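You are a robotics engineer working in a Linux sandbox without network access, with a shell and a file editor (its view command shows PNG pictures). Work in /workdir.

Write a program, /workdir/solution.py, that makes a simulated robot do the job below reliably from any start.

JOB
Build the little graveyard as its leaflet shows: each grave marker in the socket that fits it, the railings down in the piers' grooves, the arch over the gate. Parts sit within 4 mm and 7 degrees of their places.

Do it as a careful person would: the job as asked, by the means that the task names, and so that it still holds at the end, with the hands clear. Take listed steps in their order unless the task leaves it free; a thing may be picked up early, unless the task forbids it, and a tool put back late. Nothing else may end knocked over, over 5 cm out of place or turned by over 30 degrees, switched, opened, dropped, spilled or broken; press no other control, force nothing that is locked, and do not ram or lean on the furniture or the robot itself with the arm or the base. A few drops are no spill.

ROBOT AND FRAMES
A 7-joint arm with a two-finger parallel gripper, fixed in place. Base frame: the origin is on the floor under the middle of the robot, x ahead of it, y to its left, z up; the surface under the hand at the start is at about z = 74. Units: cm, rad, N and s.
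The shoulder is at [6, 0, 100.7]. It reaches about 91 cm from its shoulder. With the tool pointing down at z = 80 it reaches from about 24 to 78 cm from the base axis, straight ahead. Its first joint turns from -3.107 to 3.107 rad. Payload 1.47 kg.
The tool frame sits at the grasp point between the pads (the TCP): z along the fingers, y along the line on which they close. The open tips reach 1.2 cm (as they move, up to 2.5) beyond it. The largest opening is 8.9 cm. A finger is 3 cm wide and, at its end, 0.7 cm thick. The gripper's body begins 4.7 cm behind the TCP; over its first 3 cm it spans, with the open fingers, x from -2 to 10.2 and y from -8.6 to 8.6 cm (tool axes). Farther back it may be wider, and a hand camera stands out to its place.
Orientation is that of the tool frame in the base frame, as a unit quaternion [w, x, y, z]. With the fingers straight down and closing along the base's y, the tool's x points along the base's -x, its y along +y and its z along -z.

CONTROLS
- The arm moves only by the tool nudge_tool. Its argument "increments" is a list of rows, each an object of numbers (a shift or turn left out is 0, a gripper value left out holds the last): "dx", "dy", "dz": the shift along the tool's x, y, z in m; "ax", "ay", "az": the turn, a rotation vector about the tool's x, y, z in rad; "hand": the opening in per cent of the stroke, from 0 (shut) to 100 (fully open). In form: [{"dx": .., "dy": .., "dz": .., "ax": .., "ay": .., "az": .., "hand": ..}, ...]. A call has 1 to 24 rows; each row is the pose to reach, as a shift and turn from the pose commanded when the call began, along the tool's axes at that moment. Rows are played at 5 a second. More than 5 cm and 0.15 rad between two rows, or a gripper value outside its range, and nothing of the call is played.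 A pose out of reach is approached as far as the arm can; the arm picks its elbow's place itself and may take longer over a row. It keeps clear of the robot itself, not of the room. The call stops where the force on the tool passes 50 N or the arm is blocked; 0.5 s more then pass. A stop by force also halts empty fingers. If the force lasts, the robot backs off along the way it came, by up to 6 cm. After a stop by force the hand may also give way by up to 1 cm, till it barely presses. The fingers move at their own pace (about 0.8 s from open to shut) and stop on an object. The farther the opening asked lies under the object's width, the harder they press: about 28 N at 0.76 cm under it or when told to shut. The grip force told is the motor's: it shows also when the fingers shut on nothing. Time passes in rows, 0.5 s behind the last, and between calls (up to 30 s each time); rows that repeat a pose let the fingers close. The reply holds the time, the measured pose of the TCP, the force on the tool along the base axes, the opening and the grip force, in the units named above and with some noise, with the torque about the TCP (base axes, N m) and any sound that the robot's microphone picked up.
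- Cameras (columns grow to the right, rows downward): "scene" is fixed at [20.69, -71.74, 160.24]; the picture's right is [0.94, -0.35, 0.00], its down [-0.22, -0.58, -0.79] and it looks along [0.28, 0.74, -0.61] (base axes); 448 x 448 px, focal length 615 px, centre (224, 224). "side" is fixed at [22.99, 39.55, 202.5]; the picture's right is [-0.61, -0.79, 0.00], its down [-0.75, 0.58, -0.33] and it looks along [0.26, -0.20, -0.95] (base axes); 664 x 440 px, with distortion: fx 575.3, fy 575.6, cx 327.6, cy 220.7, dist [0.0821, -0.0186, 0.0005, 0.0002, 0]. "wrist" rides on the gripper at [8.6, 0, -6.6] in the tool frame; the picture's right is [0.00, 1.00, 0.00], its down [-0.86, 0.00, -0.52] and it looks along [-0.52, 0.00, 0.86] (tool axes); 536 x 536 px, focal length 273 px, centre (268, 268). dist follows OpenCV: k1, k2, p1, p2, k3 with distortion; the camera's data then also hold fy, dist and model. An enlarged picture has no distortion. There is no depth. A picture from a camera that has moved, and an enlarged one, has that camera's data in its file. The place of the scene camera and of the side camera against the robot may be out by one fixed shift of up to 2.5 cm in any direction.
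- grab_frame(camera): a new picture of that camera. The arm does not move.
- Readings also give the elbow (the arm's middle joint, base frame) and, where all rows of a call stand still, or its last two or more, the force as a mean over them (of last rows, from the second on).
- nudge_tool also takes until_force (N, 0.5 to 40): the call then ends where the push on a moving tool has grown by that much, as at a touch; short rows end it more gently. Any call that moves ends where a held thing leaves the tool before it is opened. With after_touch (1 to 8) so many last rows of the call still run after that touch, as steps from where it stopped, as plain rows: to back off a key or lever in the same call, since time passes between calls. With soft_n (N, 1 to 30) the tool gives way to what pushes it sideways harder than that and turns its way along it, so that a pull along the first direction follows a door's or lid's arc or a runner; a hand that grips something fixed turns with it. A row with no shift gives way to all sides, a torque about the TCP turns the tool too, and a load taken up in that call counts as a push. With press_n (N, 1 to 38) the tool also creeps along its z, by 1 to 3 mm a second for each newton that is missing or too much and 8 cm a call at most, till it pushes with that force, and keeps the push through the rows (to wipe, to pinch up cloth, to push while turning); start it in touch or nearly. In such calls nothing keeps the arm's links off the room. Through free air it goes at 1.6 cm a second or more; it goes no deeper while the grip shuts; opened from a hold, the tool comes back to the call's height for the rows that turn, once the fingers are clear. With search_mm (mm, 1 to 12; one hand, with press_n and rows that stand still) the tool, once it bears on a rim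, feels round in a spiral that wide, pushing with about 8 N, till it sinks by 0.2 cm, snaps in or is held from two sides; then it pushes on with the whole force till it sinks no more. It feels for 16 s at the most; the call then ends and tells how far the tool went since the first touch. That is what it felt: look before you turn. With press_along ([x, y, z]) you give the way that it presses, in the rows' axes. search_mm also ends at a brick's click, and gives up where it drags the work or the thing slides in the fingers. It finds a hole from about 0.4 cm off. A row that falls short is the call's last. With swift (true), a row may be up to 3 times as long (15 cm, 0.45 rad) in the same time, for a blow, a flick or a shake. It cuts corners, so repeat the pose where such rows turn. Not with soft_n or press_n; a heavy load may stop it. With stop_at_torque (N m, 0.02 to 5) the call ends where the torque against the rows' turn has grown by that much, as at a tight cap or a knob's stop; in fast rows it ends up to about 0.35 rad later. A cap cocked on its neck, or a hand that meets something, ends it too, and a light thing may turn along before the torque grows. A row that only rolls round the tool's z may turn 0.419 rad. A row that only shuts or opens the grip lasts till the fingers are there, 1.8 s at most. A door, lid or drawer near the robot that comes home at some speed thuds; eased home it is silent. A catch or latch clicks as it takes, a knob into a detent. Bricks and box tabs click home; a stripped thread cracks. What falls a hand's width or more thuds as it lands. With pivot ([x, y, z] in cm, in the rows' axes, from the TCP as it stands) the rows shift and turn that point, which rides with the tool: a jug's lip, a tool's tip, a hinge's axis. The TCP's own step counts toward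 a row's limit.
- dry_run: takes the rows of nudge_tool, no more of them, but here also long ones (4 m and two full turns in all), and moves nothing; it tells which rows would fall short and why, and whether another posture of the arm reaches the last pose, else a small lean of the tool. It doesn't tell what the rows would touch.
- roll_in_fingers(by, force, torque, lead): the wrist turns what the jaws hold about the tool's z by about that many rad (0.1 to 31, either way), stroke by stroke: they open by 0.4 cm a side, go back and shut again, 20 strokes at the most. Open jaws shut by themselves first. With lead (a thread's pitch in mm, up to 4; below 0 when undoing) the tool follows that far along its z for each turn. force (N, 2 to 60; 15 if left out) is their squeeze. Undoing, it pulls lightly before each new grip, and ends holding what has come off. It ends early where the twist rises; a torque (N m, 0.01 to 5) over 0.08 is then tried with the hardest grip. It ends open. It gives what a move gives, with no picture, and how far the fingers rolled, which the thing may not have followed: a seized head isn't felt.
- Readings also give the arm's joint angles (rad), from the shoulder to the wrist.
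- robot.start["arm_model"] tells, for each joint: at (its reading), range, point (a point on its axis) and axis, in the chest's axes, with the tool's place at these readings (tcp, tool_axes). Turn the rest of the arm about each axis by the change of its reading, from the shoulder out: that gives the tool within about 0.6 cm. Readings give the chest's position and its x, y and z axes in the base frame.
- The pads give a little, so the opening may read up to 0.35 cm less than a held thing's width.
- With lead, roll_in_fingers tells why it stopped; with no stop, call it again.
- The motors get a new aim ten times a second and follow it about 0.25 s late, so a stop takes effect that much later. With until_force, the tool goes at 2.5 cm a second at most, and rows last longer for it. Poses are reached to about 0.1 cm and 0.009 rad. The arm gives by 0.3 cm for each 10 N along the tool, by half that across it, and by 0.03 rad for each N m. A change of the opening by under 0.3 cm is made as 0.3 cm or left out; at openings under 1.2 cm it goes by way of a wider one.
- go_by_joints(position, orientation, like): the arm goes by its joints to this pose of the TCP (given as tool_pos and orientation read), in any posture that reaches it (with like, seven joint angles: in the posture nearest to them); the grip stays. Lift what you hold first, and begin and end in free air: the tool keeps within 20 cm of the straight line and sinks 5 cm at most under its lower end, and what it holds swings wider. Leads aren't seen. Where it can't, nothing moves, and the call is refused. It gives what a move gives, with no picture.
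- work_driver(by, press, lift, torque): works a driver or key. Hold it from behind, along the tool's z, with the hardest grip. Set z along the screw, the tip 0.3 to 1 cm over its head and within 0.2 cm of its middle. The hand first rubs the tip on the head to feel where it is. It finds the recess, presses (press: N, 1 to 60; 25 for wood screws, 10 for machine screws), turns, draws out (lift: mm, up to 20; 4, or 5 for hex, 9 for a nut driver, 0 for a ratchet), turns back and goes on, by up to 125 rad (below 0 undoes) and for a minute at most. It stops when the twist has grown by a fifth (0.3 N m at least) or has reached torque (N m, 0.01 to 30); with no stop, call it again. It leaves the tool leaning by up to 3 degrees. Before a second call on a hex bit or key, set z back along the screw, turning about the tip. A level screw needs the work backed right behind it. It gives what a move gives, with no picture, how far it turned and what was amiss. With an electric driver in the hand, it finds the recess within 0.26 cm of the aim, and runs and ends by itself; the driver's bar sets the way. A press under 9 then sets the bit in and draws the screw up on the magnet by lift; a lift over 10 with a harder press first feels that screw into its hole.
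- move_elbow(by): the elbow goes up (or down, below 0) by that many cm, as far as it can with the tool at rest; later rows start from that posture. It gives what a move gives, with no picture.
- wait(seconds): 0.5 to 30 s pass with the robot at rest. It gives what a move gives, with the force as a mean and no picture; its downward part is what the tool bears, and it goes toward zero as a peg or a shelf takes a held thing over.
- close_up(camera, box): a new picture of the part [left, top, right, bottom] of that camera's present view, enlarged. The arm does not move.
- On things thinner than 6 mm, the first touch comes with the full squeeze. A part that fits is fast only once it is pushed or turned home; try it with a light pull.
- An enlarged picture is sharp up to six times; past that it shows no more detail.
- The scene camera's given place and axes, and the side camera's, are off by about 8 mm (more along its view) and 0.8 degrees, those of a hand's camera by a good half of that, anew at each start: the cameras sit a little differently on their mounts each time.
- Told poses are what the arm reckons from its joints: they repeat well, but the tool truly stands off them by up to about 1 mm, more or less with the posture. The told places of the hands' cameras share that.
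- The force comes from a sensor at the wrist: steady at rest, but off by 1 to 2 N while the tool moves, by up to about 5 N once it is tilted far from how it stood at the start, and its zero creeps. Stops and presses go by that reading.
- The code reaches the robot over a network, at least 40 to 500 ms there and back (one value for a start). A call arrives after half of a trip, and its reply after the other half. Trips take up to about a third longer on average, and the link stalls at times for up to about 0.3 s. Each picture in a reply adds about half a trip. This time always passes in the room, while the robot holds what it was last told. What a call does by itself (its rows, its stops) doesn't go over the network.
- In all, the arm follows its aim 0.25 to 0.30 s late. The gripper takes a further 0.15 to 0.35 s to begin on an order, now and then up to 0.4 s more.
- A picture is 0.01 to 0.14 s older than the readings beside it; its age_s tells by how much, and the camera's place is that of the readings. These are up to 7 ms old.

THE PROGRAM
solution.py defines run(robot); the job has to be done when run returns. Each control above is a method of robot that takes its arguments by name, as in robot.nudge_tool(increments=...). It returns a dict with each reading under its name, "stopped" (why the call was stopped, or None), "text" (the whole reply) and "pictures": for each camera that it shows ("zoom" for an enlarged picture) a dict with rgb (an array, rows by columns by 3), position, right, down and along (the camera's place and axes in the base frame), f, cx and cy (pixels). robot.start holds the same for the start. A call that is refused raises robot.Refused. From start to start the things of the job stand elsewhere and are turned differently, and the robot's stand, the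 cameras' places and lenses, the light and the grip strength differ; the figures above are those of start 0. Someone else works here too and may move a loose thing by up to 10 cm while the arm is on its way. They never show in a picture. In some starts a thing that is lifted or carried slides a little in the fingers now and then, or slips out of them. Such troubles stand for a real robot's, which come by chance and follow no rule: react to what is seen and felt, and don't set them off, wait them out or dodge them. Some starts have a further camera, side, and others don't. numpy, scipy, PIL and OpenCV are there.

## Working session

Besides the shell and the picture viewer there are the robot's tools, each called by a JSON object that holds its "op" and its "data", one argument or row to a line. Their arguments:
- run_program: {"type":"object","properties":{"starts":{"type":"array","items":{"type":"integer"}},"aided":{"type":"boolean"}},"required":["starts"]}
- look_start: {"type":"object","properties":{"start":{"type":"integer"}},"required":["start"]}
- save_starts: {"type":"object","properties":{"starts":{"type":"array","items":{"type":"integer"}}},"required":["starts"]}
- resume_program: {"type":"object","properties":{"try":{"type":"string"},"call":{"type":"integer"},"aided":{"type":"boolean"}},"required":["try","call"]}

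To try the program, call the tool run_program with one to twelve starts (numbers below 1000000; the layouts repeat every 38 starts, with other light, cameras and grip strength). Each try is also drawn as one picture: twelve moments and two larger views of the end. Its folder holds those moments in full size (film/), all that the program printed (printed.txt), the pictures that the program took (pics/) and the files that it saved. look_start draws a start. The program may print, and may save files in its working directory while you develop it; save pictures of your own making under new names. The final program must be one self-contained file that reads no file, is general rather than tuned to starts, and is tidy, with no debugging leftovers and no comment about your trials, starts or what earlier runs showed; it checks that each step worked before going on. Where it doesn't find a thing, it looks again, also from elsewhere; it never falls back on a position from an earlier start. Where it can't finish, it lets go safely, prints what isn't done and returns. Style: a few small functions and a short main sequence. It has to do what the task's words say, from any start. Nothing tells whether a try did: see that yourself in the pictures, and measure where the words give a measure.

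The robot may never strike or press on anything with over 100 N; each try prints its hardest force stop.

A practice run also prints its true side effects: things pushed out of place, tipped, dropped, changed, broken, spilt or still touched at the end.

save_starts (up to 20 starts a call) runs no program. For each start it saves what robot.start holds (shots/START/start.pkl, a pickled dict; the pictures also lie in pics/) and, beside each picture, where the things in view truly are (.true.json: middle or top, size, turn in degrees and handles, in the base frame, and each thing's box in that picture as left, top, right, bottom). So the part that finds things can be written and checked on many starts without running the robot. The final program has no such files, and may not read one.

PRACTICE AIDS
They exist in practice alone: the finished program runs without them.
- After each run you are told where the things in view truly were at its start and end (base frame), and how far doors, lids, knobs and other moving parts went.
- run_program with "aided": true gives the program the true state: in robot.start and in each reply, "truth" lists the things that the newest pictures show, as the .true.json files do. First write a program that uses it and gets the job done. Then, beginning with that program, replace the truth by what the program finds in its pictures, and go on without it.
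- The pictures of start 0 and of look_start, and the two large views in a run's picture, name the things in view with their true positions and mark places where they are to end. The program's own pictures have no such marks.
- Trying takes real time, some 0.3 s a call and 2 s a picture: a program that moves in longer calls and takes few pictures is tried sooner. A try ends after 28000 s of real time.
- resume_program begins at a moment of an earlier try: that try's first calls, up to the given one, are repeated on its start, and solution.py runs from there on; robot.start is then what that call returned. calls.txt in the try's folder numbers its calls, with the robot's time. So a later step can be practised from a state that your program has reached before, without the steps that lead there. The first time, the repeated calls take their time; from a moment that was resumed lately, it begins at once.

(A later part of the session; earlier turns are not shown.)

{"op": "run_program", "data": {
  "starts": [1,2,3,4,5,6],
  "aided": true
}}

```text
start 1: the program ran to its end; ended at 636 s after 310 calls; force stops 0; side effects: none; picture: runs/010_start1/film.png
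truly, at the start (base frame, cm): short corner pier middle [56.3, 7.5, 79.0], turned -90.0 degrees; tall gate pier middle [65.8, 15.5, 80.3], turned 0.0 degrees; tall gate pier middle [65.3, -31.5, 80.3], turned -90.0 degrees; short corner pier middle [56.8, 15.0, 79.0], turned 0.0 degrees; fence railing middle [74.3, 8.5, 77.4], turned -90.0 degrees; fence railing middle [74.3, -3.5, 77.4], turned -90.0 degrees; graveyard gate middle [74.3, -14.5, 78.6], turned -90.0 degrees; gate arch middle [77.6, -23.3, 78.0], turned 114.0 degrees; round headstone middle [63.9, -36.6, 78.3], turned -27.0 degrees; pointed obelisk middle [81.0, -0.9, 79.8], turned 13.0 degrees; grave cross middle [37.5, -27.7, 78.1], turned -51.0 degrees; graveyard ground middle [60.8, -13.0, 76.2], turned -90.0 degrees; little graveyard board middle [66.8, -13.0, 75.0], turned -90.0 degrees
truly, at the end (base frame, cm): short corner pier middle [55.6, -24.2, 79.6], turned 91.0 degrees; tall gate pier middle [55.6, -9.4, 81.0], turned -90.0 degrees; tall gate pier middle [55.7, -16.6, 81.0], turned -90.0 degrees; short corner pier middle [55.6, -1.8, 79.6], turned -90.0 degrees; fence railing middle [55.6, -5.6, 79.6], turned -90.0 degrees; fence railing middle [55.6, -20.3, 79.6], turned -90.0 degrees; graveyard gate middle [55.6, -12.6, 80.8], turned -90.0 degrees; gate arch middle [55.7, -13.0, 88.7], turned -90.0 degrees; round headstone middle [65.1, -5.2, 78.9], turned -90.0 degrees; pointed obelisk middle [65.1, -13.0, 80.4], turned -90.0 degrees; grave cross middle [65.0, -20.8, 79.6], turned -90.0 degrees; graveyard ground middle [60.8, -13.0, 76.2], turned -90.0 degrees; little graveyard board middle [66.8, -13.0, 75.0], turned -90.0 degrees; little graveyard leaflet middle [95.0, -17.9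, 87.3], turned -91.0 degrees
tep 3.5 op None {} -> [ 55.68 -13.62  92.5 ] err [ 0.07 -0.01 -0.02] rot 0.2 F [-1.4  0.1  0.1] w 1.40 q3 0.35 q7 -2.09  
  t625 nudge step 3.5 op None {} -> [ 55.54 -13.56  92.48] err [-0.07  0.05 -0.04] rot 0.4 F [-1.2  0.   0.2] w 1.40 q3 0.36 q7 -2.10  
  t628 nudge step 0.1 op None {'until_force': 8} -> [ 55.63 -13.58  91.71] err [0.02 0.03 0.09] rot 0.1 F [-1.2 -0.1  0.4] w 1.40 q3 0.40 q7 -2.09  
  t628 nudge step 0.3 op None {'until_force': 10} -> [ 55.62 -13.62  91.91] err [ 0.01 -0.01 -0.01] rot 0.2 F [-1.1  0.1  0.1] w 1.40 q3 0.40 q7 -2.08  
  t632 nudge step 0.1 op None {'until_force': 10} -> [ 55.65 -13.67  91.33] err [ 0.04 -0.06  0.71] rot 0.3 F [-1.3  0.2  1.1] w 1.40 q3 0.40 q7 -2.09 stopped in row 12: TOUCH 
  t634 nudge step 1 op 2.4 {} -> [ 55.59 -13.59  91.31] err [-0.06  0.08 -0.02] rot 0.7 F [-0.9  0.1  0.6] w 2.44 q3 0.40 q7 -2.08  
  t636 nudge step 3.5 op None {} -> [ 55.58 -15.    94.33] err [-0.01 -0.08  0.02] rot 0.0 F [-1.2  0.   0.4] w 2.44 q3 0.39 q7 -2.08  
   fit#76 confirm arch share 0.94 d [ 0.  0. -0.] [-0.  -0.   0.1] at [ 55.67 -13.03  85.56]
-----------------------------------------------------------------------------------------------------------------------------------------------------------------------------------------------------------------------------------------------------------------------------------------------------------------------------------------------------------------------------------------------------------------------------------------------------------------------------------------------------------------------------------------------------------------------------------------------------------------------------------------------------------------------------------------------------------------------------------------------------------------------------------------------------------------------------------------------------------------------------------------------------------------------------------------------------------------------------------------------------------------------------------------------------------------------------------------------------------------------------------------------------------------------------------------------------------------------------------------------------------------------------------------------------------------------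---------------------------------------------------------------------------------------------------------------------------------

start 2: the program ran to its end; ended at 527 s after 259 calls; force stops 0; side effects: gy railing1 is still touched; picture: runs/010_start2/film.png
truly, at the start (base frame, cm): short corner pier middle [56.3, 12.5, 79.0], turned -90.0 degrees; tall gate pier middle [65.8, 20.5, 80.3], turned 0.0 degrees; tall gate pier middle [65.3, -26.5, 80.3], turned -90.0 degrees; short corner pier middle [56.8, 20.0, 79.0], turned 0.0 degrees; fence railing middle [74.3, 13.5, 77.4], turned -90.0 degrees; fence railing middle [74.3, 1.5, 77.4], turned -90.0 degrees; graveyard gate middle [74.3, -9.5, 78.6], turned -90.0 degrees; gate arch middle [72.1, -20.5, 78.0], turned -87.0 degrees; round headstone middle [72.0, -31.3, 78.3], turned -16.0 degrees; pointed obelisk middle [78.6, -6.7, 79.8], turned 1.0 degrees; grave cross middle [46.3, -5.8, 78.1], turned -1.0 degrees; graveyard ground middle [60.8, -8.0, 76.2], turned -90.0 degrees
truly, at the end (base frame, cm): short corner pier middle [55.6, -19.2, 79.6], turned -90.0 degrees; tall gate pier middle [55.6, -4.4, 81.0], turned -90.0 degrees; tall gate pier middle [55.7, -11.6, 81.0], turned -90.0 degrees; short corner pier middle [55.6, 3.2, 79.6], turned -90.0 degrees; fence railing middle [55.6, -0.5, 79.6], turned -90.0 degrees; fence railing middle [56.0, -15.2, 86.9], turned -90.0 degrees; graveyard gate middle [74.3, -9.5, 78.6], turned -90.0 degrees; gate arch middle [72.1, -20.5, 78.0], turned -87.0 degrees; round headstone middle [65.0, -0.2, 78.9], turned -90.0 degrees; pointed obelisk middle [65.0, -8.0, 80.4], turned -90.0 degrees; grave cross middle [65.0, -15.8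, 79.6], turned -90.0 degrees; graveyard ground middle [60.8, -8.0, 76.2], turned -90.0 degrees; little graveyard board middle [66.8, -8.0, 75.0], turned -90.0 degrees; little graveyard leaflet middle [94.8, -12.9, 87.3], turned -90.0 degrees; tea towel middle [59.8, -55.3, 76.0], its own corners [[59.2, -68.5, 74.1], [65.8, -57.1, 74.2], [54.1, -44.8, 74.1], [57.1, -63.7, 75.9]], 23% lying open
1.3 ] err [ 0.    0.06 -0.1 ] rot 0.4 F [ 1.1 -1.1  6.8] w 0.40 q3 0.12 q7 -1.92  
  t523 nudge step 0.1 op None {'until_force': 8} -> [ 55.64 -15.28  90.49] err [-0.01 -0.03 -0.01] rot 0.4 F [ 0.1 -1.7  7.4] w 0.40 q3 0.12 q7 -1.92  
  t524 nudge step 0.5 op None {'until_force': 6.0} -> [ 55.59 -15.28  90.  ] err [-0.05 -0.01  1.21] rot 0.5 F [ 0.4 -0.3 -0.1] w 0.40 q3 0.12 q7 -1.93 stopped in row 4: TOUCH 
   fit#60 sight railing share 0.64 d [ 0.2  -0.02 -0.25] [-0.1 -2.   0.5] at [ 55.5  -15.39  84.88]
   slide [ 0.26 -0.03 -0.41] [-0.1 -2.9  0.5]
   fit#61 aim site share 0.86 d [-0.17 -0.08 -0.02] [-0.1  0.  -0.1] at [60.73 -7.79 77.02]
  t526 nudge step 3.5 op None {} -> [ 55.98 -15.63  89.43] err [ 0.39 -0.3   1.19] rot 1.0 F [-1.  -0.7 14.9] w 0.40 q3 0.13 q7 -1.99  
TROUBLE a move fell short: out of reach
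[{'name': 'fence railing', 'centre': [55.6, -0.5, 79.6], 'size': [6.5, 0.5, 5.0], 'yaw': -90.0, 'tilt': 0, 'foot_top_z': [77.1, 82.1]}, {'name': 'fence railing', 'centre': [56.0, -15.2, 86.9], 'size': [6.5, 0.5, 5.0], 'yaw': -90.0, 'tilt': 34, 'foot_top_z': [83.0, 90.8]}]
--------------------------------------------------------------------------------------------------------------------------------------------------------------------------------------------------------------------------------------------------------------------------------------------------------------------------------------------------------------------------------------------------------------------------------------------------------------------------------------------------------------------------------------------------------------------------------------------------------------------------------------------------------------------------------------------------------------------------------------------------------------------------------------------------------------------------------------------------------------------------------------------------------------------------------------------------------------------------------------------------------------------------------------------------------------------------------------------------------------------------------------------------------------------------------------------------------------------------------------------------------------------------------------------------------------------------------------------------------------------------------------------------------------------------------------------------------

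start 3: the program ran to its end; ended at 46 s after 24 calls; force stops 0; side effects: none; picture: runs/010_start3/film.png
truly, at the start (base frame, cm): short corner pier middle [56.3, 22.5, 79.0], turned -90.0 degrees; tall gate pier middle [65.8, 30.5, 80.3], turned 0.0 degrees; tall gate pier middle [65.3, -16.5, 80.3], turned -90.0 degrees; short corner pier middle [56.8, 30.0, 79.0], turned 0.0 degrees; fence railing middle [74.3, 23.5, 77.4], turned -90.0 degrees; fence railing middle [74.3, 11.5, 77.4], turned -90.0 degrees; graveyard gate middle [74.3, 0.5, 78.6], turned -90.0 degrees; gate arch middle [75.5, -17.1, 78.0], turned 157.0 degrees; round headstone middle [71.7, -30.2, 78.3], turned -28.0 degrees; pointed obelisk middle [72.7, -9.5, 79.8], turned -151.0 degrees; grave cross middle [61.1, -22.8, 79.0], turned -43.0 degrees; tea towel middle [59.8, -45.3, 76.0], its own corners [[59.1, -58.5, 74.1], [65.8, -47.1, 74.2], [54.1, -34.8, 74.1], [57.1, -53.7, 75.9]], 23% lying open; graveyard ground middle [60.8, 2.0, 76.2], turned -90.0 degrees; little graveyard board middle [66.8, 2.0, 75.0], turned -90.0 degrees
truly, at the end (base frame, cm): short corner pier middle [56.3, 22.5, 79.0], turned -90.0 degrees; tall gate pier middle [65.8, 30.5, 80.3], turned 0.0 degrees; tall gate pier middle [65.3, -16.5, 80.3], turned -90.0 degrees; short corner pier middle [56.8, 30.0, 79.0], turned 0.0 degrees; fence railing middle [74.3, 23.5, 77.4], turned -90.0 degrees; fence railing middle [74.3, 11.5, 77.4], turned -90.0 degrees; graveyard gate middle [74.3, 0.5, 78.6], turned -90.0 degrees; gate arch middle [75.5, -17.1, 78.0], turned 157.0 degrees; round headstone middle [71.7, -30.2, 78.3], turned -28.0 degrees; pointed obelisk middle [72.7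, -9.5, 79.8], turned -151.0 degrees; grave cross middle [61.1, -22.8, 79.0], turned -43.0 degrees; tea towel middle [59.8, -45.3, 76.0], its own corners [[59.1, -58.5, 74.1], [65.8, -47.1, 74.2], [54.1, -34.8, 74.1], [57.1, -53.7, 75.9]], 23% lying open; graveyard ground middle [60.8, 2.0, 76.2], turned -90.0 degrees; little graveyard board middle [66.8, 2.0, 75.0], turned -90.0 degrees; little graveyard leaflet middle [94.4, 5.1, 87.3], turned -91.0 degrees
  0.2 -0.2] w 2.40 q3 -0.50 q7 0.19  
   fit#3 confirm cross share 0.60 d [ 0.04 -0.01  0.01] [-0.2  0.2 -1.1] at [ 60.43 -22.78  76.1 ]
  t37 nudge step 3.5 op None {} -> [ 60.54 -22.77  90.16] err [ 0.05 -0.02 -0.05] rot 0.3 F [-0.1  0.4 -0.2] w 2.40 q3 -0.51 q7 0.21  
  t39 nudge step 3.5 op None {} -> [ 60.51 -22.7   90.23] err [0.02 0.05 0.02] rot 0.2 F [-0.1  0.1 -0.2] w 2.40 q3 -0.50 q7 0.21  
  t40 nudge step 3.5 op None {} -> [ 60.46 -22.82  90.25] err [-0.03 -0.07  0.04] rot 0.2 F [-0.2 -0.2  0. ] w 2.40 q3 -0.50 q7 0.21  
  t41 nudge step 3.5 op None {} -> [ 60.48 -22.7   90.15] err [-0.01  0.05 -0.06] rot 0.2 F [-0.1  0.1 -0.1] w 2.40 q3 -0.51 q7 0.21  
  t46 nudge step 0.5 op None {'until_force': 6.0} -> [ 60.42 -22.73  82.31] err [-0.04  0.04  0.03] rot 0.2 F [-0.4  0.3  0.1] w 2.40 q3 -0.46 q7 0.17  
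   fit#4 confirm cross share 0.50 d [ 0.04 -0.   -0.  ] [ 0.4  0.  -0.7] at [ 60.67 -22.75  76.1 ]
TROUBLE the cross is not where it was
[{'name': 'grave cross', 'centre': [61.1, -22.8, 79.0], 'size': [4.0, 1.6, 8.2], 'yaw': -43.0, 'tilt': 0, 'foot_top_z': [74.9, 83.1]}]
--------------------------------------------------------------------------------------------------------------------------------------------------------------------------------------------------------------------------------------------------------------------------------------------------------------------------------------------------------------------------------------------------------------------------------------------------------------------------------------------------------------------------------------------------------------------------------------------------------------------------------------------------------------------------------------------------------------------------------------------------------------------------------------------------------------------------------------------------------------------------------------------------------------------------------------------------------------------------------------------------------------------------------------------------------------------------------------------------------------------------------------------------------------------------------------------------------------------------------------------------------------------------------------------------------------------------------------------------------------------------------------------------------------------------------------------------------

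start 4: the program ran to its end; ended at 607 s after 327 calls; force stops 0; side effects: none; picture: runs/010_start4/film.png
truly, at the start (base frame, cm): short corner pier middle [51.3, 7.5, 79.0], turned -90.0 degrees; tall gate pier middle [60.8, 15.5, 80.3], turned 0.0 degrees; tall gate pier middle [60.3, -31.5, 80.3], turned -90.0 degrees; short corner pier middle [51.8, 15.0, 79.0], turned 0.0 degrees; fence railing middle [69.3, 8.5, 77.4], turned -90.0 degrees; fence railing middle [69.3, -3.5, 77.4], turned -90.0 degrees; graveyard gate middle [69.3, -14.5, 78.6], turned -90.0 degrees; gate arch middle [71.3, -22.2, 78.0], turned -26.0 degrees; round headstone middle [60.2, -36.4, 78.3], turned 156.0 degrees; pointed obelisk middle [72.9, -8.5, 79.8], turned 66.0 degrees; grave cross middle [31.4, -19.3, 78.1], turned 147.0 degrees; graveyard ground middle [55.8, -13.0, 76.2], turned -90.0 degrees
truly, at the end (base frame, cm): short corner pier middle [50.6, -24.2, 79.6], turned 91.0 degrees; tall gate pier middle [50.6, -9.4, 81.0], turned -89.0 degrees; tall gate pier middle [50.6, -16.5, 81.0], turned -90.0 degrees; short corner pier middle [50.6, -1.7, 79.6], turned -90.0 degrees; fence railing middle [50.6, -5.5, 79.6], turned -90.0 degrees; fence railing middle [50.6, -20.4, 79.6], turned -90.0 degrees; graveyard gate middle [50.7, -12.4, 80.8], turned -90.0 degrees; gate arch middle [50.7, -13.0, 88.7], turned -90.0 degrees; round headstone middle [60.1, -5.1, 78.9], turned -90.0 degrees; pointed obelisk middle [60.0, -13.0, 80.4], turned -90.0 degrees; grave cross middle [60.0, -20.7, 79.6], turned -90.0 degrees; graveyard ground middle [55.8, -13.0, 76.2], turned -90.0 degrees; little graveyard board middle [61.8, -13.0, 75.0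], turned -90.0 degrees; little graveyard leaflet middle [88.3, -19.1, 87.3], turned -90.0 degrees
5 op None {} -> [ 50.61 -13.16  92.41] err [-0.01 -0.09 -0.01] rot 0.1 F [ 0.  -0.1 -0.6] w 1.39 q3 -0.36 q7 1.26  
  t596 nudge step 3.5 op None {} -> [ 50.65 -13.02  92.39] err [ 0.03  0.05 -0.03] rot 0.6 F [ 0.4 -0.1 -0.3] w 1.39 q3 -0.36 q7 1.27  
  t599 nudge step 0.1 op None {'until_force': 8} -> [ 50.61 -13.03  91.59] err [-0.01  0.04  0.07] rot 0.2 F [ 0.1 -0.3 -0.6] w 1.39 q3 -0.36 q7 1.26  
  t600 nudge step 0.3 op None {'until_force': 10} -> [ 50.55 -13.15  91.81] err [-0.07 -0.08 -0.01] rot 0.4 F [-0.1  0.1 -0.5] w 1.39 q3 -0.36 q7 1.26  
  t603 nudge step 0.1 op None {'until_force': 10} -> [ 50.69 -13.04  91.34] err [0.07 0.03 0.82] rot 0.5 F [ 0.2 -0.2  0. ] w 1.39 q3 -0.36 q7 1.27 stopped in row 12: TOUCH 
  t605 nudge step 1 op 2.4 {} -> [ 50.7  -13.05  91.35] err [ 0.01 -0.01  0.01] rot 0.9 F [-0.1  0.  -0.2] w 2.36 q3 -0.36 q7 1.26  
  t606 nudge step 3.5 op None {} -> [ 50.66 -13.06  94.37] err [-0.06  0.05  0.02] rot 0.0 F [ 0.   0.1 -0.4] w 2.36 q3 -0.36 q7 1.27  
   fit#80 confirm arch share 0.86 d [-0.01 -0.   -0.  ] [-0.2 -0.  -0.1] at [ 50.62 -13.    85.43]
--------------------------------------------------------------------------------------------------------------------------------------------------------------------------------------------------------------------------------------------------------------------------------------------------------------------------------------------------------------------------------------------------------------------------------------------------------------------------------------------------------------------------------------------------------------------------------------------------------------------------------------------------------------------------------------------------------------------------------------------------------------------------------------------------------------------------------------------------------------------------------------------------------------------------------------------------------------------------------------------------------------------------------------------------------------------------------------------------------------------------------------------------------------------------------------------------------------------------------------------------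------------------------------------------------------------------------------------------------------------------------------------------------------------------------------------------------------

start 5: the program ran to its end; ended at 564 s after 294 calls; force stops 0; side effects: gy gate is still touched; picture: runs/010_start5/film.png
truly, at the start (base frame, cm): short corner pier middle [56.3, 7.5, 79.0], turned -90.0 degrees; tall gate pier middle [65.8, 15.5, 80.3], turned 0.0 degrees; tall gate pier middle [65.3, -31.5, 80.3], turned -90.0 degrees; short corner pier middle [56.8, 15.0, 79.0], turned 0.0 degrees; fence railing middle [74.3, 8.5, 77.4], turned -90.0 degrees; fence railing middle [74.3, -3.5, 77.4], turned -90.0 degrees; graveyard gate middle [74.3, -14.5, 78.6], turned -90.0 degrees; gate arch middle [79.3, -31.1, 78.0], turned -116.0 degrees; round headstone middle [65.4, -37.1, 78.3], turned -170.0 degrees; pointed obelisk middle [80.3, -12.3, 79.8], turned 48.0 degrees; grave cross middle [40.8, -30.5, 78.1], turned -43.0 degrees; graveyard ground middle [60.8, -13.0, 76.2], turned -90.0 degrees; little graveyard board middle [66.8, -13.0, 75.0], turned -90.0 degrees
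truly, at the end (base frame, cm): short corner pier middle [55.7, -24.2, 79.6], turned 89.0 degrees; tall gate pier middle [55.6, -9.4, 81.0], turned -91.0 degrees; tall gate pier middle [55.6, -16.6, 81.0], turned -90.0 degrees; short corner pier middle [55.6, -1.7, 79.6], turned -90.0 degrees; fence railing middle [55.7, -5.5, 79.6], turned -90.0 degrees; fence railing middle [55.6, -20.4, 79.6], turned -90.0 degrees; graveyard gate middle [55.8, -13.2, 80.8], turned -89.0 degrees; gate arch middle [79.3, -31.1, 78.0], turned -116.0 degrees; round headstone middle [65.1, -5.1, 78.9], turned -90.0 degrees; pointed obelisk middle [65.0, -12.9, 80.4], turned -30.0 degrees; grave cross middle [65.0, -20.8, 79.6], turned -90.0 degrees; graveyard ground middle [60.8, -13.0, 76.2], turned -90.0 degrees; little graveyard board middle [66.8, -13.0, 75.0], turned -90.0 degrees; little graveyard leaflet middle [93.8, -13.0, 87.3], turned -90.0 degrees
4  0.   -0.01] rot 0.5 F [0.2 0.  0. ] w 0.40 q3 0.18 q7 -1.79  
  t558 nudge step 0.1 op None {'until_force': 8} -> [ 55.7  -12.96  84.96] err [ 0.03 -0.02  0.57] rot 0.4 F [0.3 0.1 0.7] w 0.40 q3 0.18 q7 -1.79 stopped in row 9: TOUCH 
  t558 nudge step 0.5 op None {'until_force': 6.0} -> [ 55.6  -12.91  85.36] err [-0.07  0.03 -0.03] rot 0.5 F [ 0.3 -0.1  0.2] w 0.40 q3 0.18 q7 -1.80  
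   fit#72 sight gate share 0.83 d [-0.02  0.    0.02] [0.  0.1 0.1] at [ 55.53 -12.94  78.95]
   slide [-0.03  0.    0.02] [0.  0.1 0.1]
   fit#73 aim site share 0.86 d [-0.02  0.   -0.01] [0.1 0.1 0.1] at [ 60.84 -12.99  77.21]
  t560 nudge step 3.5 op None {} -> [ 55.7  -12.94  85.37] err [-0.01 -0.03  0.06] rot 0.3 F [ 0.2 -0.1  0.2] w 0.40 q3 0.18 q7 -1.79  
  t563 nudge step 0.1 op None {'until_force': 8} -> [ 55.81 -12.96  84.96] err [ 0.1  -0.05  0.55] rot 0.5 F [0.3 0.  0.8] w 0.40 q3 0.18 q7 -1.79 stopped in row 10: TOUCH 
TROUBLE the gate does not go in
[{'name': 'graveyard gate', 'centre': [55.8, -13.2, 80.8], 'size': [4.7, 0.5, 7.4], 'yaw': -89.0, 'tilt': 1, 'foot_top_z': [77.1, 84.5]}]
--------------------------------------------------------------------------------------------------------------------------------------------------------------------------------------------------------------------------------------------------------------------------------------------------------------------------------------------------------------------------------------------------------------------------------------------------------------------------------------------------------------------------------------------------------------------------------------------------------------------------------------------------------------------------------------------------------------------------------------------------------------------------------------------------------------------------------------------------------------------------------------------------------------------------------------------------------------------------------------------------------------------------------------------------------------------------------------------------------------------------------------------------------------------------------------------------------------------------------------------------------------------------------------------------------------------------------------------------------------------------------------------------------------------------------------------------------

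start 6: the program ran to its end; ended at 109 s after 53 calls; force stops 0; side effects: none; picture: runs/010_start6/film.png
truly, at the start (base frame, cm): short corner pier middle [51.3, 37.5, 79.0], turned -90.0 degrees; tall gate pier middle [60.8, 45.5, 80.3], turned 0.0 degrees; tall gate pier middle [60.3, -1.5, 80.3], turned -90.0 degrees; short corner pier middle [51.8, 45.0, 79.0], turned 0.0 degrees; fence railing middle [69.3, 38.5, 77.4], turned -90.0 degrees; fence railing middle [69.3, 26.5, 77.4], turned -90.0 degrees; graveyard gate middle [69.3, 15.5, 78.6], turned -90.0 degrees; gate arch middle [68.0, -1.9, 78.0], turned -25.0 degrees; round headstone middle [72.1, -12.3, 78.3], turned 100.0 degrees; pointed obelisk middle [74.7, 27.5, 79.8], turned 35.0 degrees; grave cross middle [40.8, 4.5, 78.1], turned -51.0 degrees
truly, at the end (base frame, cm): short corner pier middle [51.3, 37.5, 79.0], turned -90.0 degrees; tall gate pier middle [60.8, 45.5, 80.3], turned 0.0 degrees; tall gate pier middle [60.3, -1.5, 80.3], turned -90.0 degrees; short corner pier middle [51.8, 45.0, 79.0], turned 0.0 degrees; fence railing middle [69.3, 38.5, 77.4], turned -90.0 degrees; fence railing middle [69.3, 26.5, 77.4], turned -90.0 degrees; graveyard gate middle [69.3, 15.5, 78.6], turned -90.0 degrees; gate arch middle [68.0, -1.9, 78.0], turned -25.0 degrees; round headstone middle [72.1, -12.3, 78.3], turned 100.0 degrees; pointed obelisk middle [72.1, 26.0, 79.8], turned 17.0 degrees; grave cross middle [60.0, 9.2, 79.6], turned -90.0 degrees; little graveyard leaflet middle [89.7, 19.4, 87.3], turned -91.0 degrees; little graveyard board middle [61.8, 17.0, 75.0], turned -90.0 degrees; graveyard ground middle [55.8, 17.0, 76.2], turned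 -90.0 degrees
#10 confirm obelisk share 0.98 d [ 0.01  0.01 -0.02] [-0.1  0.3 -0.1] at [74.68 27.53 76.4 ]
  t99 nudge step 3.5 op None {} -> [74.37 27.33 82.89] err [-0.08 -0.04  0.02] rot 0.3 F [-0.1  0.1 -0.1] w 3.09 q3 0.32 q7 -0.12  
  t100 nudge step 3.5 op None {} -> [74.44 27.39 82.89] err [-0.01  0.02  0.02] rot 0.3 F [ 0.   0.3 -0.3] w 3.09 q3 0.32 q7 -0.12  
  t103 nudge step 1 op 0 {} -> [74.44 27.39 82.89] err [0. 0. 0.] rot 0.0 F [0. 0. 0.] w 1.64 q3 0.32 q7 -0.12  
  t106 nudge step 3.5 op None {} -> [74.49 27.45 96.03] err [ 0.05  0.06 -0.08] rot 0.1 F [-0.2  0.2 -0.8] w 1.64 q3 0.33 q7 -0.15  
  t108 nudge step 3.5 op None {} -> [71.12 25.05 96.11] err [11.14  7.75 -0.  ] rot 95.7 F [ 0.1  0.4 -0.1] w 0.00 q3 0.24 q7 0.36 stopped in row 6: the held thing left the tool; the commanded pose is now the measured one {'heard': 'thud'}
TROUBLE a move fell short: stopped in row 6: the held thing left the tool; the commanded pose is now the measured one
[{'name': 'pointed obelisk', 'centre': [72.1, 26.0, 79.8], 'size': [3.0, 2.6, 9.8], 'yaw': 17.0, 'tilt': 0, 'foot_top_z': [74.9, 84.7]}]
--------------------------------------------------------------------------------------------------------------------------------------------------------------------------------------------------------------------------------------------------------------------------------------------------------------------------------------------------------------------------------------------------------------------------------------------------------------------------------------------------------------------------------------------------------------------------------------------------------------------------------------------------------------------------------------------------------------------------------------------------------------------------------------------------------------------------------------------------------------------------------------------------------------------------------------------------------------------------------------------------------------------------------------------------------------------------------------------------------------------------------------------------------------------------------------------------------------------------------------------------------------------------------------------------------------------------------------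------------------------------------------------------------------------------------------------------------------
```

```bash
cd /workdir; cat > tail.sh <<'E'
#!/bin/bash
# tail.sh run pattern nlines
grep -v -e '^---' $1/printed.txt | grep -A${3:-60} -m${4:-1} -e "$2" | sed 's/nudge step//; s/{.until_force.: \([0-9.]*\)}/uf\1/; s/op None//; s/q3.*q7 [-0-9.]*//; s/ {} / /' | cut -c1-140
E
chmod +x tail.sh; for s in 1 2 3 4 5 6; do grep -e mount -e 'fit#[12] ' runs/010_start$s/printed.txt; done; ./tail.sh runs/010_start1 '== gate' 44; ./tail.sh runs/010_start4 '== gate' 52 | tail -32
```

```text
   fit#1 run site share 0.95 d [-0.09 -0.04 -0.09] [-0.  0. -0.] at [ 60.81 -13.04  77.06]
   fit#2 run site share 0.95 d [ 0.  0. -0.] [-0.  0. -0.] at [ 60.81 -13.04  77.06]
mount [ 9.18884817e+00 -8.94512554e-03 -6.58219444e+00] [-0.42951044 -0.41777876  1.52334371]
   fit#1 run site share 0.94 d [-0.1   0.05 -0.11] [ 0. -0.  0.] at [60.8  -7.95 77.04]
   fit#2 run site share 0.94 d [-0. -0.  0.] [ 0. -0.  0.] at [60.8  -7.95 77.04]
mount [ 9.39887888 -0.14257812 -7.44210641] [-0.42664386 -0.41957654  1.52369131]
   fit#1 run site share 0.23 d [-0.13 -0.11 -0.23] [ 0.   0.  -0.1] at [60.77  1.89 76.92]
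   fit#2 run site share 0.24 d [-0.01  0.07 -0.21] [-0.   0.  -0.1] at [60.76  1.96 76.71]
mount [ 9.32230189 -0.09769071 -6.95149515] [-0.4365754  -0.42864303  1.5363285 ]
   fit#1 run site share 0.94 d [-0.12  0.03 -0.21] [ 0.1 -0.  -0. ] at [ 55.78 -12.97  76.94]
   fit#2 run site share 0.94 d [ 0.    0.   -0.01] [ 0. -0.  0.] at [ 55.78 -12.97  76.93]
mount [ 8.2114315   0.09741051 -6.80667879] [-0.42177501 -0.42543397  1.52195271]
   fit#1 run site share 0.95 d [-0.07 -0.03  0.06] [-0. -0.  0.] at [ 60.83 -13.03  77.21]
   fit#2 run site share 0.95 d [-0. -0.  0.] [-0. -0. -0.] at [ 60.83 -13.03  77.21]
mount [ 8.75931067  0.01688245 -6.05731749] [-0.43170342 -0.43055206  1.52400679]
   fit#1 run site share 0.94 d [-0.13 -0.01 -0.1 ] [-0.   0.1 -0.1] at [55.77 16.99 77.05]
   fit#2 run site share 0.94 d [ 0. -0.  0.] [-0.  0. -0.] at [55.77 16.99 77.05]
mount [ 8.92556293  0.32271063 -7.56244617] [-0.43069865 -0.42410053  1.5429296 ]
== gate [ 74.3 -14.5  76.3] w 0.5 lean 0.0 tilt 0.0
  t530  3.5 op 1.9 -> [ 74.31 -14.53  90.49] err [-0.    0.01 -0.07] rot 0.1 F [-0.8  0.2  0.1] w 1.87   
   fit#63 confirm gate share 0.96 d [-0.01  0.03  0.  ] [ 0.2 -0.2 -0.1] at [ 74.38 -14.43  76.26]
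  t532  3.5  -> [ 74.34 -14.43  90.57] err [0.01 0.05 0.01] rot 0.3 F [-1.   0.3  0.1] w 1.87   
  t533  3.5  -> [ 74.27 -14.5   90.58] err [-0.06 -0.02  0.02] rot 0.5 F [-1.   0.   0.1] w 1.87   
  t535  3.5  -> [ 74.36 -14.48  90.53] err [ 0.03 -0.   -0.03] rot 0.3 F [-0.7  0.1  0. ] w 1.87   
  t539  0.5  uf6.0 -> [ 74.32 -14.41  82.59] err [-0.04  0.04 -0.03] rot 0.2 F [-0.4  0.   0. ] w 1.87   
   fit#64 confirm gate share 0.98 d [-0.   -0.05 -0.04] [0.1 0.  0. ] at [ 74.33 -14.28  76.21]
  t541  3.5  -> [ 74.38 -14.26  82.62] err [0.07 0.05 0.04] rot 0.3 F [-0.6  0.4  0. ] w 1.87   
  t543  3.5  -> [ 74.26 -14.35  82.54] err [-0.05 -0.04 -0.04] rot 0.6 F [-0.9  0.2  0.1] w 1.87   
  t544  3.5  -> [ 74.31 -14.29  82.6 ] err [0.   0.02 0.02] rot 0.3 F [-0.8  0.3  0.2] w 1.87   
  t547  1 op 0 -> [ 74.3  -14.29  82.61] err [-0.01  0.    0.01] rot 0.1 F [-1.   0.5  0.5] w 0.39   
  t550  3.5  -> [ 73.12 -14.07  95.81] err [-0.01 -0.03 -0.02] rot 0.0 F [-0.6  0.4 -0.6] w 0.39   
  t552  3.5  -> [ 55.63 -13.03  95.8 ] err [ 0.02  0.   -0.02] rot 0.1 F [-0.7  0.1  0.1] w 0.39   
   fit#65 sight gate share 0.89 d [0.03 0.   0.  ] [0.1 0.4 0.1] at [ 55.62 -13.3   89.29]
   slide [-0.21  0.01  0.15] [ 0.1 -0.5  0.1]
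  t555  0.5  uf6.0 -> [ 55.63 -12.83  92.82] err [ 0.03 -0.    0.04] rot 0.3 F [-0.7  0.3  0. ] w 0.39   
   fit#66 sight gate share 0.92 d [-0. -0.  0.] [ 0.  -0.1  0.1] at [ 55.63 -13.04  86.3 ]
   slide [-0. -0.  0.] [ 0.  -0.1  0.1]
   fit#67 aim site share 0.68 d [-0.02  0.09  0.01] [-0.1 -0.1 -0.1] at [ 60.9  -13.02  77.06]
  t557  3.5  -> [ 55.71 -12.78  92.76] err [0.01 0.01 0.08] rot 0.3 F [-0.5  0.3 -0.1] w 0.39   
  t560  0.1  uf8 -> [ 55.73 -12.76  91.71] err [ 0.03  0.03 -0.07] rot 0.4 F [-0.7  0.4  0.1] w 0.39   
  t563  0.5  uf6.0 -> [ 55.62 -12.85  85.39] err [ 0.01 -0.02  0.01] rot 0.2 F [-0.5  0.2 -0.1] w 0.39   
   fit#68 sight gate share 0.66 d [-0.02 -0.    0.03] [-0.   0.3  0. ] at [ 55.62 -13.23  78.8 ]
   slide [-0.11 -0.    0.08] [-0.  -0.6  0. ]
   fit#69 aim site share 0.81 d [-0.    0.02  0.01] [ 0.1 -0.   0.3] at [ 60.82 -13.01  77.07]
  t566  3.5  -> [ 55.6  -12.72  85.38] err [-0.01 -0.01  0.02] rot 0.5 F [-0.7  0.4 -0.1] w 0.39   
  t567  3.5  -> [ 55.61 -12.73  85.37] err [-0.   -0.02  0.01] rot 0.2 F [-0.7  0.2  0. ] w 0.39   
  t570  0.1  uf8 -> [ 55.69 -12.67  84.81] err [0.08 0.04 0.35] rot 0.4 F [-2.1  1.1  6.8] w 0.39   
  t571  0.3  uf10 -> [ 55.74 -12.65  84.8 ] err [0.13 0.06 0.64] rot 0.3 F [-0.4  0.   0.5] w 0.39  stopped in row 3: TOUCH 
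  t574  0.1  uf10 -> [ 55.69 -12.64  84.83] err [0.08 0.07 1.97] rot 0.3 F [-0.5 -0.2  0.8] w 0.39  stopped in row 8: TOUCH 
  t576  1 op 1.5 -> [ 55.6  -12.54  84.84] err [-0.09  0.1   0.01] rot 0.1 F [-0.8  0.2  0.1] w 1.48   
  t578  3.5  -> [ 55.59 -12.68  90.56] err [-0.01 -0.03  0.  ] rot 0.0 F [-0.7  0.1 -0.1] w 1.48   
   fit#70 confirm gate share 0.73 d [-0.03 -0.06  0.01] [0.  0.3 0. ] at [ 55.56 -13.12  77.07]
== arch [ 77.6 -23.3  74.9] w 1.4 lean 0.0 tilt 25.0
  t587  3.5 op 2.8 -> [ 75.49 -18.47  90.56] err [0.02 0.05 0.  ] rot 0.4 F [ 0.5  0.1 -0.9] w 2.81   
   fit#71 confirm arch share 0.94 d [0.01 0.01 0.  ] [-0.   0.1  0.1] at [ 77.61 -23.41  74.86]
  t589  3.5  -> [ 75.44 -18.58  90.56] err [-0.04 -0.    0.  ] rot 0.4 F [ 0.4 -0.2 -0.8] w 2.81   
  t591  3.5  -> [ 75.46 -18.58  90.55] err [-0.02 -0.   -0.01] rot 0.4 F [ 0.4 -0.1 -1. ] w 2.81   
  t592  3.5  -> [ 75.51 -18.55  90.58] err [0.03 0.03 0.02] rot 0.3 F [ 0.4 -0.1 -0.9] w 2.81   
  t594  3.5  -> [ 75.42 -18.61  90.59] err [-0.06 -0.03  0.03] rot 0.4 F [ 0.4 -0.1 -0.9] w 2.81   
  t601  0.5  uf6.0 -> [ 77.36 -22.78  80.62] err [0.   0.04 0.01] rot 0.3 F [ 0.5 -0.3 -0.9] w 2.81   
   fit#72 confirm arch share 0.95 d [ 0.  0. -0.] [ 0.1 -0.   0.1] at [ 77.61 -23.37  74.85]
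  t604  1 op 0 -> [ 77.35 -22.78  80.65] err [-0.01  0.    0.03] rot 0.0 F [ 0.5 -0.3 -0.9] w 1.40   
  t607  3.5  -> [ 77.26 -22.79  93.83] err [-0.09 -0.01 -0.  ] rot 0.0 F [ 0.5  0.  -1.3] w 1.40   
  t544  0.5  uf6.0 -> [ 50.45 -12.86  85.54] err [-0.04  0.05 -0.08] rot 0.5 F [0.3 0.1 0. ] w 0.41   
   fit#72 sight gate share 0.77 d [ 0.03  0.01 -0.02] [ 0.  -0.7  0.3] at [ 50.48 -13.28  78.58]
   slide [-0.05  0.01  0.08] [ 0.  -2.4  0.3]
   fit#73 aim site share 0.87 d [-0.04  0.06  0.02] [-0.  -0.1 -0.1] at [ 55.84 -12.94  76.95]
  t546  3.5  -> [ 50.59 -12.82  85.7 ] err [ 0.05 -0.01  0.08] rot 0.4 F [ 0.5  0.  -0.3] w 0.41   
  t548  3.5  -> [ 50.49 -12.77  85.62] err [-0.05  0.04  0.  ] rot 0.1 F [ 0.6 -0.1 -0.4] w 0.41   
  t549  3.5  -> [ 50.56 -12.9   85.59] err [ 0.02 -0.09 -0.03] rot 0.1 F [ 0.7  0.1 -0.2] w 0.41   
  t550  3.5  -> [ 50.48 -12.79  85.62] err [-0.06  0.02  0.  ] rot 0.1 F [ 0.7  0.  -0.4] w 0.41   
  t553  0.1  uf8 -> [ 50.59 -12.81  84.84] err [ 0.05 -0.    0.12] rot 0.1 F [-0.1  0.6  2. ] w 0.41   
  t554  0.3  uf10 -> [ 50.64 -12.79  84.83] err [0.1  0.02 0.41] rot 0.3 F [-1.5  1.   8.9] w 0.41   
  t556  0.1  uf10 -> [ 50.62 -12.81  84.83] err [ 0.08 -0.    1.71] rot 0.4 F [-0.2  0.1  1.4] w 0.41  stopped in row 8: TOUCH 
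  t558  1 op 1.5 -> [ 50.64 -12.82  84.83] err [ 0.02 -0.01  0.  ] rot 0.8 F [ 0.2  0.1 -0.4] w 1.48   
  t560  3.5  -> [ 50.61 -13.31  90.4 ] err [-0.01  0.03 -0.03] rot 0.0 F [ 0.1  0.1 -0.3] w 1.48   
   fit#74 confirm gate share 0.83 d [0.03 0.   0.02] [-0.  -0.5 -1. ] at [ 50.71 -12.95  76.95]
== arch [ 71.3 -22.2  74.7] w 1.4 lean 0.0 tilt 0.0
  t567  3.5 op 2.8 -> [ 71.26 -22.23  90.46] err [-0.01 -0.03  0.03] rot 0.0 F [-0.2 -0.3 -0.5] w 2.81   
   fit#75 confirm arch share 0.93 d [ 0.07 -0.02  0.03] [-0.  -0.2 -0.6] at [ 71.28 -22.2   74.74]
  t569  3.5  -> [ 71.27 -22.23  90.46] err [ 0.05 -0.02  0.03] rot 0.4 F [ 0.  -0.1  0. ] w 2.81   
  t570  3.5  -> [ 71.17 -22.2   90.45] err [-0.05  0.01  0.02] rot 0.5 F [ 0.1 -0.3 -0.1] w 2.81   
  t571  3.5  -> [ 71.21 -22.19  90.4 ] err [-0.01  0.02 -0.03] rot 0.3 F [ 0.2 -0.4 -0.1] w 2.81   
  t576  0.5  uf6.0 -> [ 71.31 -22.22  80.69] err [ 0.05 -0.02  0.05] rot 0.4 F [-0.1  0.3 -0.1] w 2.81   
   fit#76 confirm arch share 0.94 d [ 0.01 -0.02  0.02] [-0.1 -0.1  0.2] at [ 71.27 -22.25  74.76]
  t578  3.5  -> [ 71.27 -22.19  80.67] err [0.03 0.06 0.01] rot 0.6 F [ 0.  -0.3 -0.2] w 2.81   
  t579  3.5  -> [ 71.24 -22.27  80.67] err [-0.   -0.02  0.01] rot 0.2 F [ 0.4  0.1 -0.4] w 2.81   
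  t581  1 op 0 -> [ 71.24 -22.28  80.67] err [ 0.   -0.01  0.  ] rot 0.0 F [ 0.3 -0.1 -0.2] w 1.39   
  t584  3.5  -> [ 71.23 -22.31  93.8 ] err [-0.01 -0.03 -0.07] rot 0.1 F [ 0.2 -0.2 -0.7] w 1.39   
  t589  3.5  -> [ 50.54 -13.04  94.4 ] err [-0.04 -0.05  0.07] rot 0.4 F [ 0.2 -0.2 -0.7] w 1.39   
   fit#77 sight arch share 0.84 d [-0.2   0.06  0.31] [ 0.4  2.6 -0.2] at [ 50.51 -12.98  88.55]
   slide [-0.02  0.07 -0.05] [ 0.4  0.  -0.2]
  t591  0.5  uf6.0 -> [ 50.6  -13.03  92.35] err [-0.04 -0.02 -0.13] rot 0.2 F [ 0.1  0.1 -0.5] w 1.39   
   fit#78 sight arch share 0.90 d [ 0.06 -0.   -0.04] [ 0.1 -0.3  0.1] at [ 50.56 -13.02  86.45]
   slide [-0.06  0.    0.06] [0.1 0.5 0.1]
```

```bash
cd /workdir && grep -v '^---' runs/010_start2/printed.txt | tail -48 | sed 's/nudge step//; s/{.until_force.: \([0-9.]*\)}/uf\1/; s/op None//; s/q3.*q7 [-0-9.]*//; s/ {} / /' | cut -c1-140;  for s in 1 2 3 4 5 6; do echo S$s; grep -e slide -e == runs/010_start$s/printed.txt | awk '/==/{n=$2" "$3} /slide/{l=$0; gsub(/[][]/," "); if ($2*$2+$4*$4>0.02 || $6*$6>1.5) print n, l}'; done
```

```text
  t458  3.5  -> [55.57 -0.4  91.82] err [-0.06 -0.   -0.02] rot 0.4 F [ 0.9 -0.4 -0.3] w 0.40   
  t461  0.1  uf8 -> [55.6  -0.46 90.95] err [-0.03 -0.06  0.01] rot 0.4 F [ 0.7 -0.2 -0.1] w 0.40   
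  t462  0.5  uf6.0 -> [55.72 -0.4  89.2 ] err [ 0.07 -0.   -0.03] rot 0.4 F [ 0.8 -0.4  0.2] w 0.40   
   fit#52 sight railing share 0.85 d [-0.    0.    0.04] [0.  0.7 0. ] at [55.65 -0.5  83.02]
   slide [-0.14  0.    0.19] [0.  1.6 0. ]
   fit#53 aim site share 0.82 d [-0.01 -0.   -0.  ] [0.1 0.  0. ] at [60.8  -7.94 77.05]
  t465  3.5  -> [55.58 -0.19 89.35] err [-0.05  0.06  0.03] rot 0.3 F [ 0.8 -0.4  0.1] w 0.40   
  t466  3.5  -> [55.67 -0.27 89.34] err [ 0.04 -0.02  0.02] rot 0.4 F [ 0.9 -0.3  0. ] w 0.40   
  t468  3.5  -> [55.66 -0.26 89.33] err [ 0.03 -0.01  0.01] rot 0.3 F [ 0.9 -0.4  0. ] w 0.40   
  t470  0.1  uf8 -> [55.61 -0.24 88.43] err [-0.02  0.01  0.01] rot 0.7 F [ 0.6 -0.2 -0.1] w 0.40   
  t474  0.3  uf10 -> [55.63 -0.29 83.68] err [-0.   -0.04 -0.04] rot 0.3 F [ 0.9 -0.6 -0.1] w 0.40   
  t478  0.1  uf10 -> [55.65 -0.26 83.02] err [ 0.02 -0.01  0.6 ] rot 0.2 F [ 0.5 -1.1  1.1] w 0.40  stopped in row 13: TOUCH 
  t480  1 op 1.5 -> [55.62 -0.2  83.04] err [-0.03  0.06  0.02] rot 0.5 F [ 0.6 -0.4  0.2] w 1.47   
  t483  3.5  -> [55.6  -0.17 90.48] err [-0.04  0.03 -0.06] rot 0.0 F [ 0.7 -0.3  0.1] w 1.47   
   fit#54 confirm railing share 0.88 d [-0.   -0.   -0.01] [ 0.1 -0.   0.3] at [55.57 -0.4  77.03]
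== railing [74.3  1.6 74.9] w 0.5 lean 0.0 tilt 0.0
  t486  3.5 op 1.9 -> [74.29  1.53 90.62] err [ 0.   -0.02  0.08] rot 0.2 F [ 0.4 -0.4  0. ] w 1.87   
   fit#55 confirm railing share 0.77 d [-0.04  0.03  0.01] [0.1 0.7 0.3] at [74.21  1.6  74.86]
  t488  3.5  -> [74.39  1.6  90.57] err [-0.01  0.05  0.03] rot 0.2 F [ 0.7 -0.3 -0.3] w 1.87   
  t490  3.5  -> [74.46  1.5  90.53] err [ 0.06 -0.05 -0.01] rot 0.2 F [ 0.5 -0.4 -0.1] w 1.87   
  t491  3.5  -> [74.38  1.6  90.55] err [-0.02  0.05  0.01] rot 0.5 F [ 0.3 -0.2  0.2] w 1.87   
  t492  3.5  -> [74.4   1.52 90.56] err [-0.   -0.03  0.02] rot 0.4 F [ 0.8 -0.2  0. ] w 1.87   
  t498  0.5  uf6.0 -> [74.29  1.56 80.13] err [ 0.01 -0.02 -0.09] rot 0.4 F [ 0.5 -0.5  0.4] w 1.87   
   fit#56 confirm railing share 0.90 d [ 0.   -0.05 -0.04] [ 0.3 -0.2 -0.3] at [74.22  1.76 74.82]
  t500  3.5  -> [74.26  1.75 80.26] err [-0.01  0.03  0.07] rot 0.4 F [ 0.3  0.1 -0.1] w 1.87   
  t501  3.5  -> [74.31  1.73 80.15] err [ 0.04  0.01 -0.04] rot 0.3 F [ 0.9 -0.3 -0.1] w 1.87   
  t502  3.5  -> [74.26  1.69 80.18] err [-0.01 -0.03 -0.01] rot 0.2 F [ 0.8 -0.4  0. ] w 1.87   
  t505  1 op 0 -> [74.27  1.74 80.15] err [ 0.01  0.05 -0.03] rot 0.0 F [ 1.4 -0.2  0.1] w 0.40   
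  t508  3.5  -> [74.22  1.67 93.45] err [-0.05 -0.07  0.02] rot 0.0 F [ 0.5 -0.2  0.1] w 0.40   
  t511  3.5  -> [ 55.61 -15.39  93.34] err [ 0.01 -0.03 -0.07] rot 0.5 F [ 0.5 -0.1  0. ] w 0.40   
   fit#57 sight railing share 0.73 d [ 0.26 -0.03 -0.2 ] [-0.2  1.  -0.1] at [ 55.58 -16.02  87.73]
   slide [-0.18 -0.03  0.28] [-0.2 -5.  -0.1]
  t514  0.5  uf6.0 -> [ 55.66 -15.28  91.7 ] err [ 0.02 -0.1   0.12] rot 0.4 F [ 0.3 -0.4  2.5] w 0.40   
   fit#58 sight railing share 0.75 d [ 0.2   0.   -0.14] [-0.   1.  -0.1] at [ 55.67 -15.36  86.15]
   slide [ 0.1  -0.   -0.09] [-0.   0.1 -0.1]
   fit#59 aim site share 0.90 d [-0.02  0.01  0.01] [-0.1  0.  -0.1] at [60.82 -7.95 77.05]
  t516  3.5  -> [ 55.68 -15.27  91.69] err [ 0.03 -0.02  0.29] rot 0.3 F [ 0.1 -1.   6.2] w 0.40   
  t517  3.5  -> [ 55.8  -15.33  91.55] err [ 0.15 -0.08  0.15] rot 0.5 F [ 0.3 -1.3  8.4] w 0.40   
  t518  3.5  -> [ 55.62 -15.25  91.41] err [-0.03  0.    0.01] rot 0.5 F [ 0.8 -1.5  8.1] w 0.40   
  t520  3.5  -> [ 55.65 -15.19  91.3 ] err [ 0.    0.06 -0.1 ] rot 0.4 F [ 1.1 -1.1  6.8] w 0.40   
  t523  0.1  uf8 -> [ 55.64 -15.28  90.49] err [-0.01 -0.03 -0.01] rot 0.4 F [ 0.1 -1.7  7.4] w 0.40   
  t524  0.5  uf6.0 -> [ 55.59 -15.28  90.  ] err [-0.05 -0.01  1.21] rot 0.5 F [ 0.4 -0.3 -0.1] w 0.40  stopped in row 4: TOUCH 
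   fit#60 sight railing share 0.64 d [ 0.2  -0.02 -0.25] [-0.1 -2.   0.5] at [ 55.5  -15.39  84.88]
   slide [ 0.26 -0.03 -0.41] [-0.1 -2.9  0.5]
   fit#61 aim site share 0.86 d [-0.17 -0.08 -0.02] [-0.1  0.  -0.1] at [60.73 -7.79 77.02]
  t526  3.5  -> [ 55.98 -15.63  89.43] err [ 0.39 -0.3   1.19] rot 1.0 F [-1.  -0.7 14.9] w 0.40   
TROUBLE a move fell short: out of reach
[{'name': 'fence railing', 'centre': [55.6, -0.5, 79.6], 'size': [6.5, 0.5, 5.0], 'yaw': -90.0, 'tilt': 0, 'foot_top_z': [77.1, 82.1]}, {'na
S1
cross [    slide [-0.32 -0.01  0.18] [-0.1  1.   0.4]
cross [    slide [ 0.22 -0.   -0.1 ] [-0.  -1.2  0.1]
short pier    slide [-0.15 -0.01  0.16] [-0.   0.7 -0. ]
railing [74.3    slide [-0.01  0.   -0.38] [-0.1 -7.2  0. ]
railing [74.3    slide [-0.1   0.    0.11] [ 0.   2.6 -0.1]
railing [74.3    slide [-0.12  0.02 -0.01] [ 0.1 -4.1 -0.3]
railing [74.3    slide [-0.05  0.    0.11] [ 0.  2. -0.]
railing [74.3    slide [-0.09  0.    0.11] [-0.   1.4 -0. ]
gate [    slide [-0.21  0.01  0.15] [ 0.1 -0.5  0.1]
S2
short pier    slide [ 0.   -0.03  0.29] [-0.  -0.5  0.2]
railing [74.3    slide [-0.12 -0.05  0.51] [-0.1 -3.3  0.3]
railing [74.3    slide [-0.05 -0.01  0.11] [-0.   2.1  0.1]
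railing [74.3    slide [-0.14  0.    0.19] [0.  1.6 0. ]
railing [74.3    slide [-0.18 -0.03  0.28] [-0.2 -5.  -0.1]
railing [74.3    slide [ 0.26 -0.03 -0.41] [-0.1 -2.9  0.5]
S3
S4
cross [    slide [-0.14  0.04  0.05] [0.1 1.  0.1]
cross [    slide [ 0.02 -0.   -0.  ] [0.  1.6 0.1]
railing [69.3    slide [-0.29  0.06  0.22] [ 0.2 -0.5 -0.1]
railing [69.3    slide [-0.04  0.06 -0.09] [ 0.2 -4.8 -0.2]
railing [69.3    slide [-0.08 -0.    0.18] [-0.   2.3  0. ]
railing [69.3    slide [ 0.04 -0.   -0.15] [ 0.1 -2.4  0.1]
gate [    slide [-0.06  0.06  0.53] [ 0.2 -2.2 -0.2]
gate [    slide [-0.05  0.01  0.08] [ 0.  -2.4  0.3]
S5
short pier    slide [-0.1  -0.04  0.1 ] [0.4 0.1 0. ]
railing [74.3    slide [ 0.14 -0.02 -0.61] [-0.1 -8.1 -0.1]
railing [74.3    slide [ 0.   -0.04 -0.22] [-0.2 -2.9  0.3]
gate [    slide [-0.16 -0.01  0.12] [-0.1 -0.9 -0.2]
gate [    slide [ 0.16 -0.06 -0.11] [-0.1  0.   0.3]
gate [    slide [-0.19 -0.01  0.07] [-0.   0.9  0.2]
S6
```

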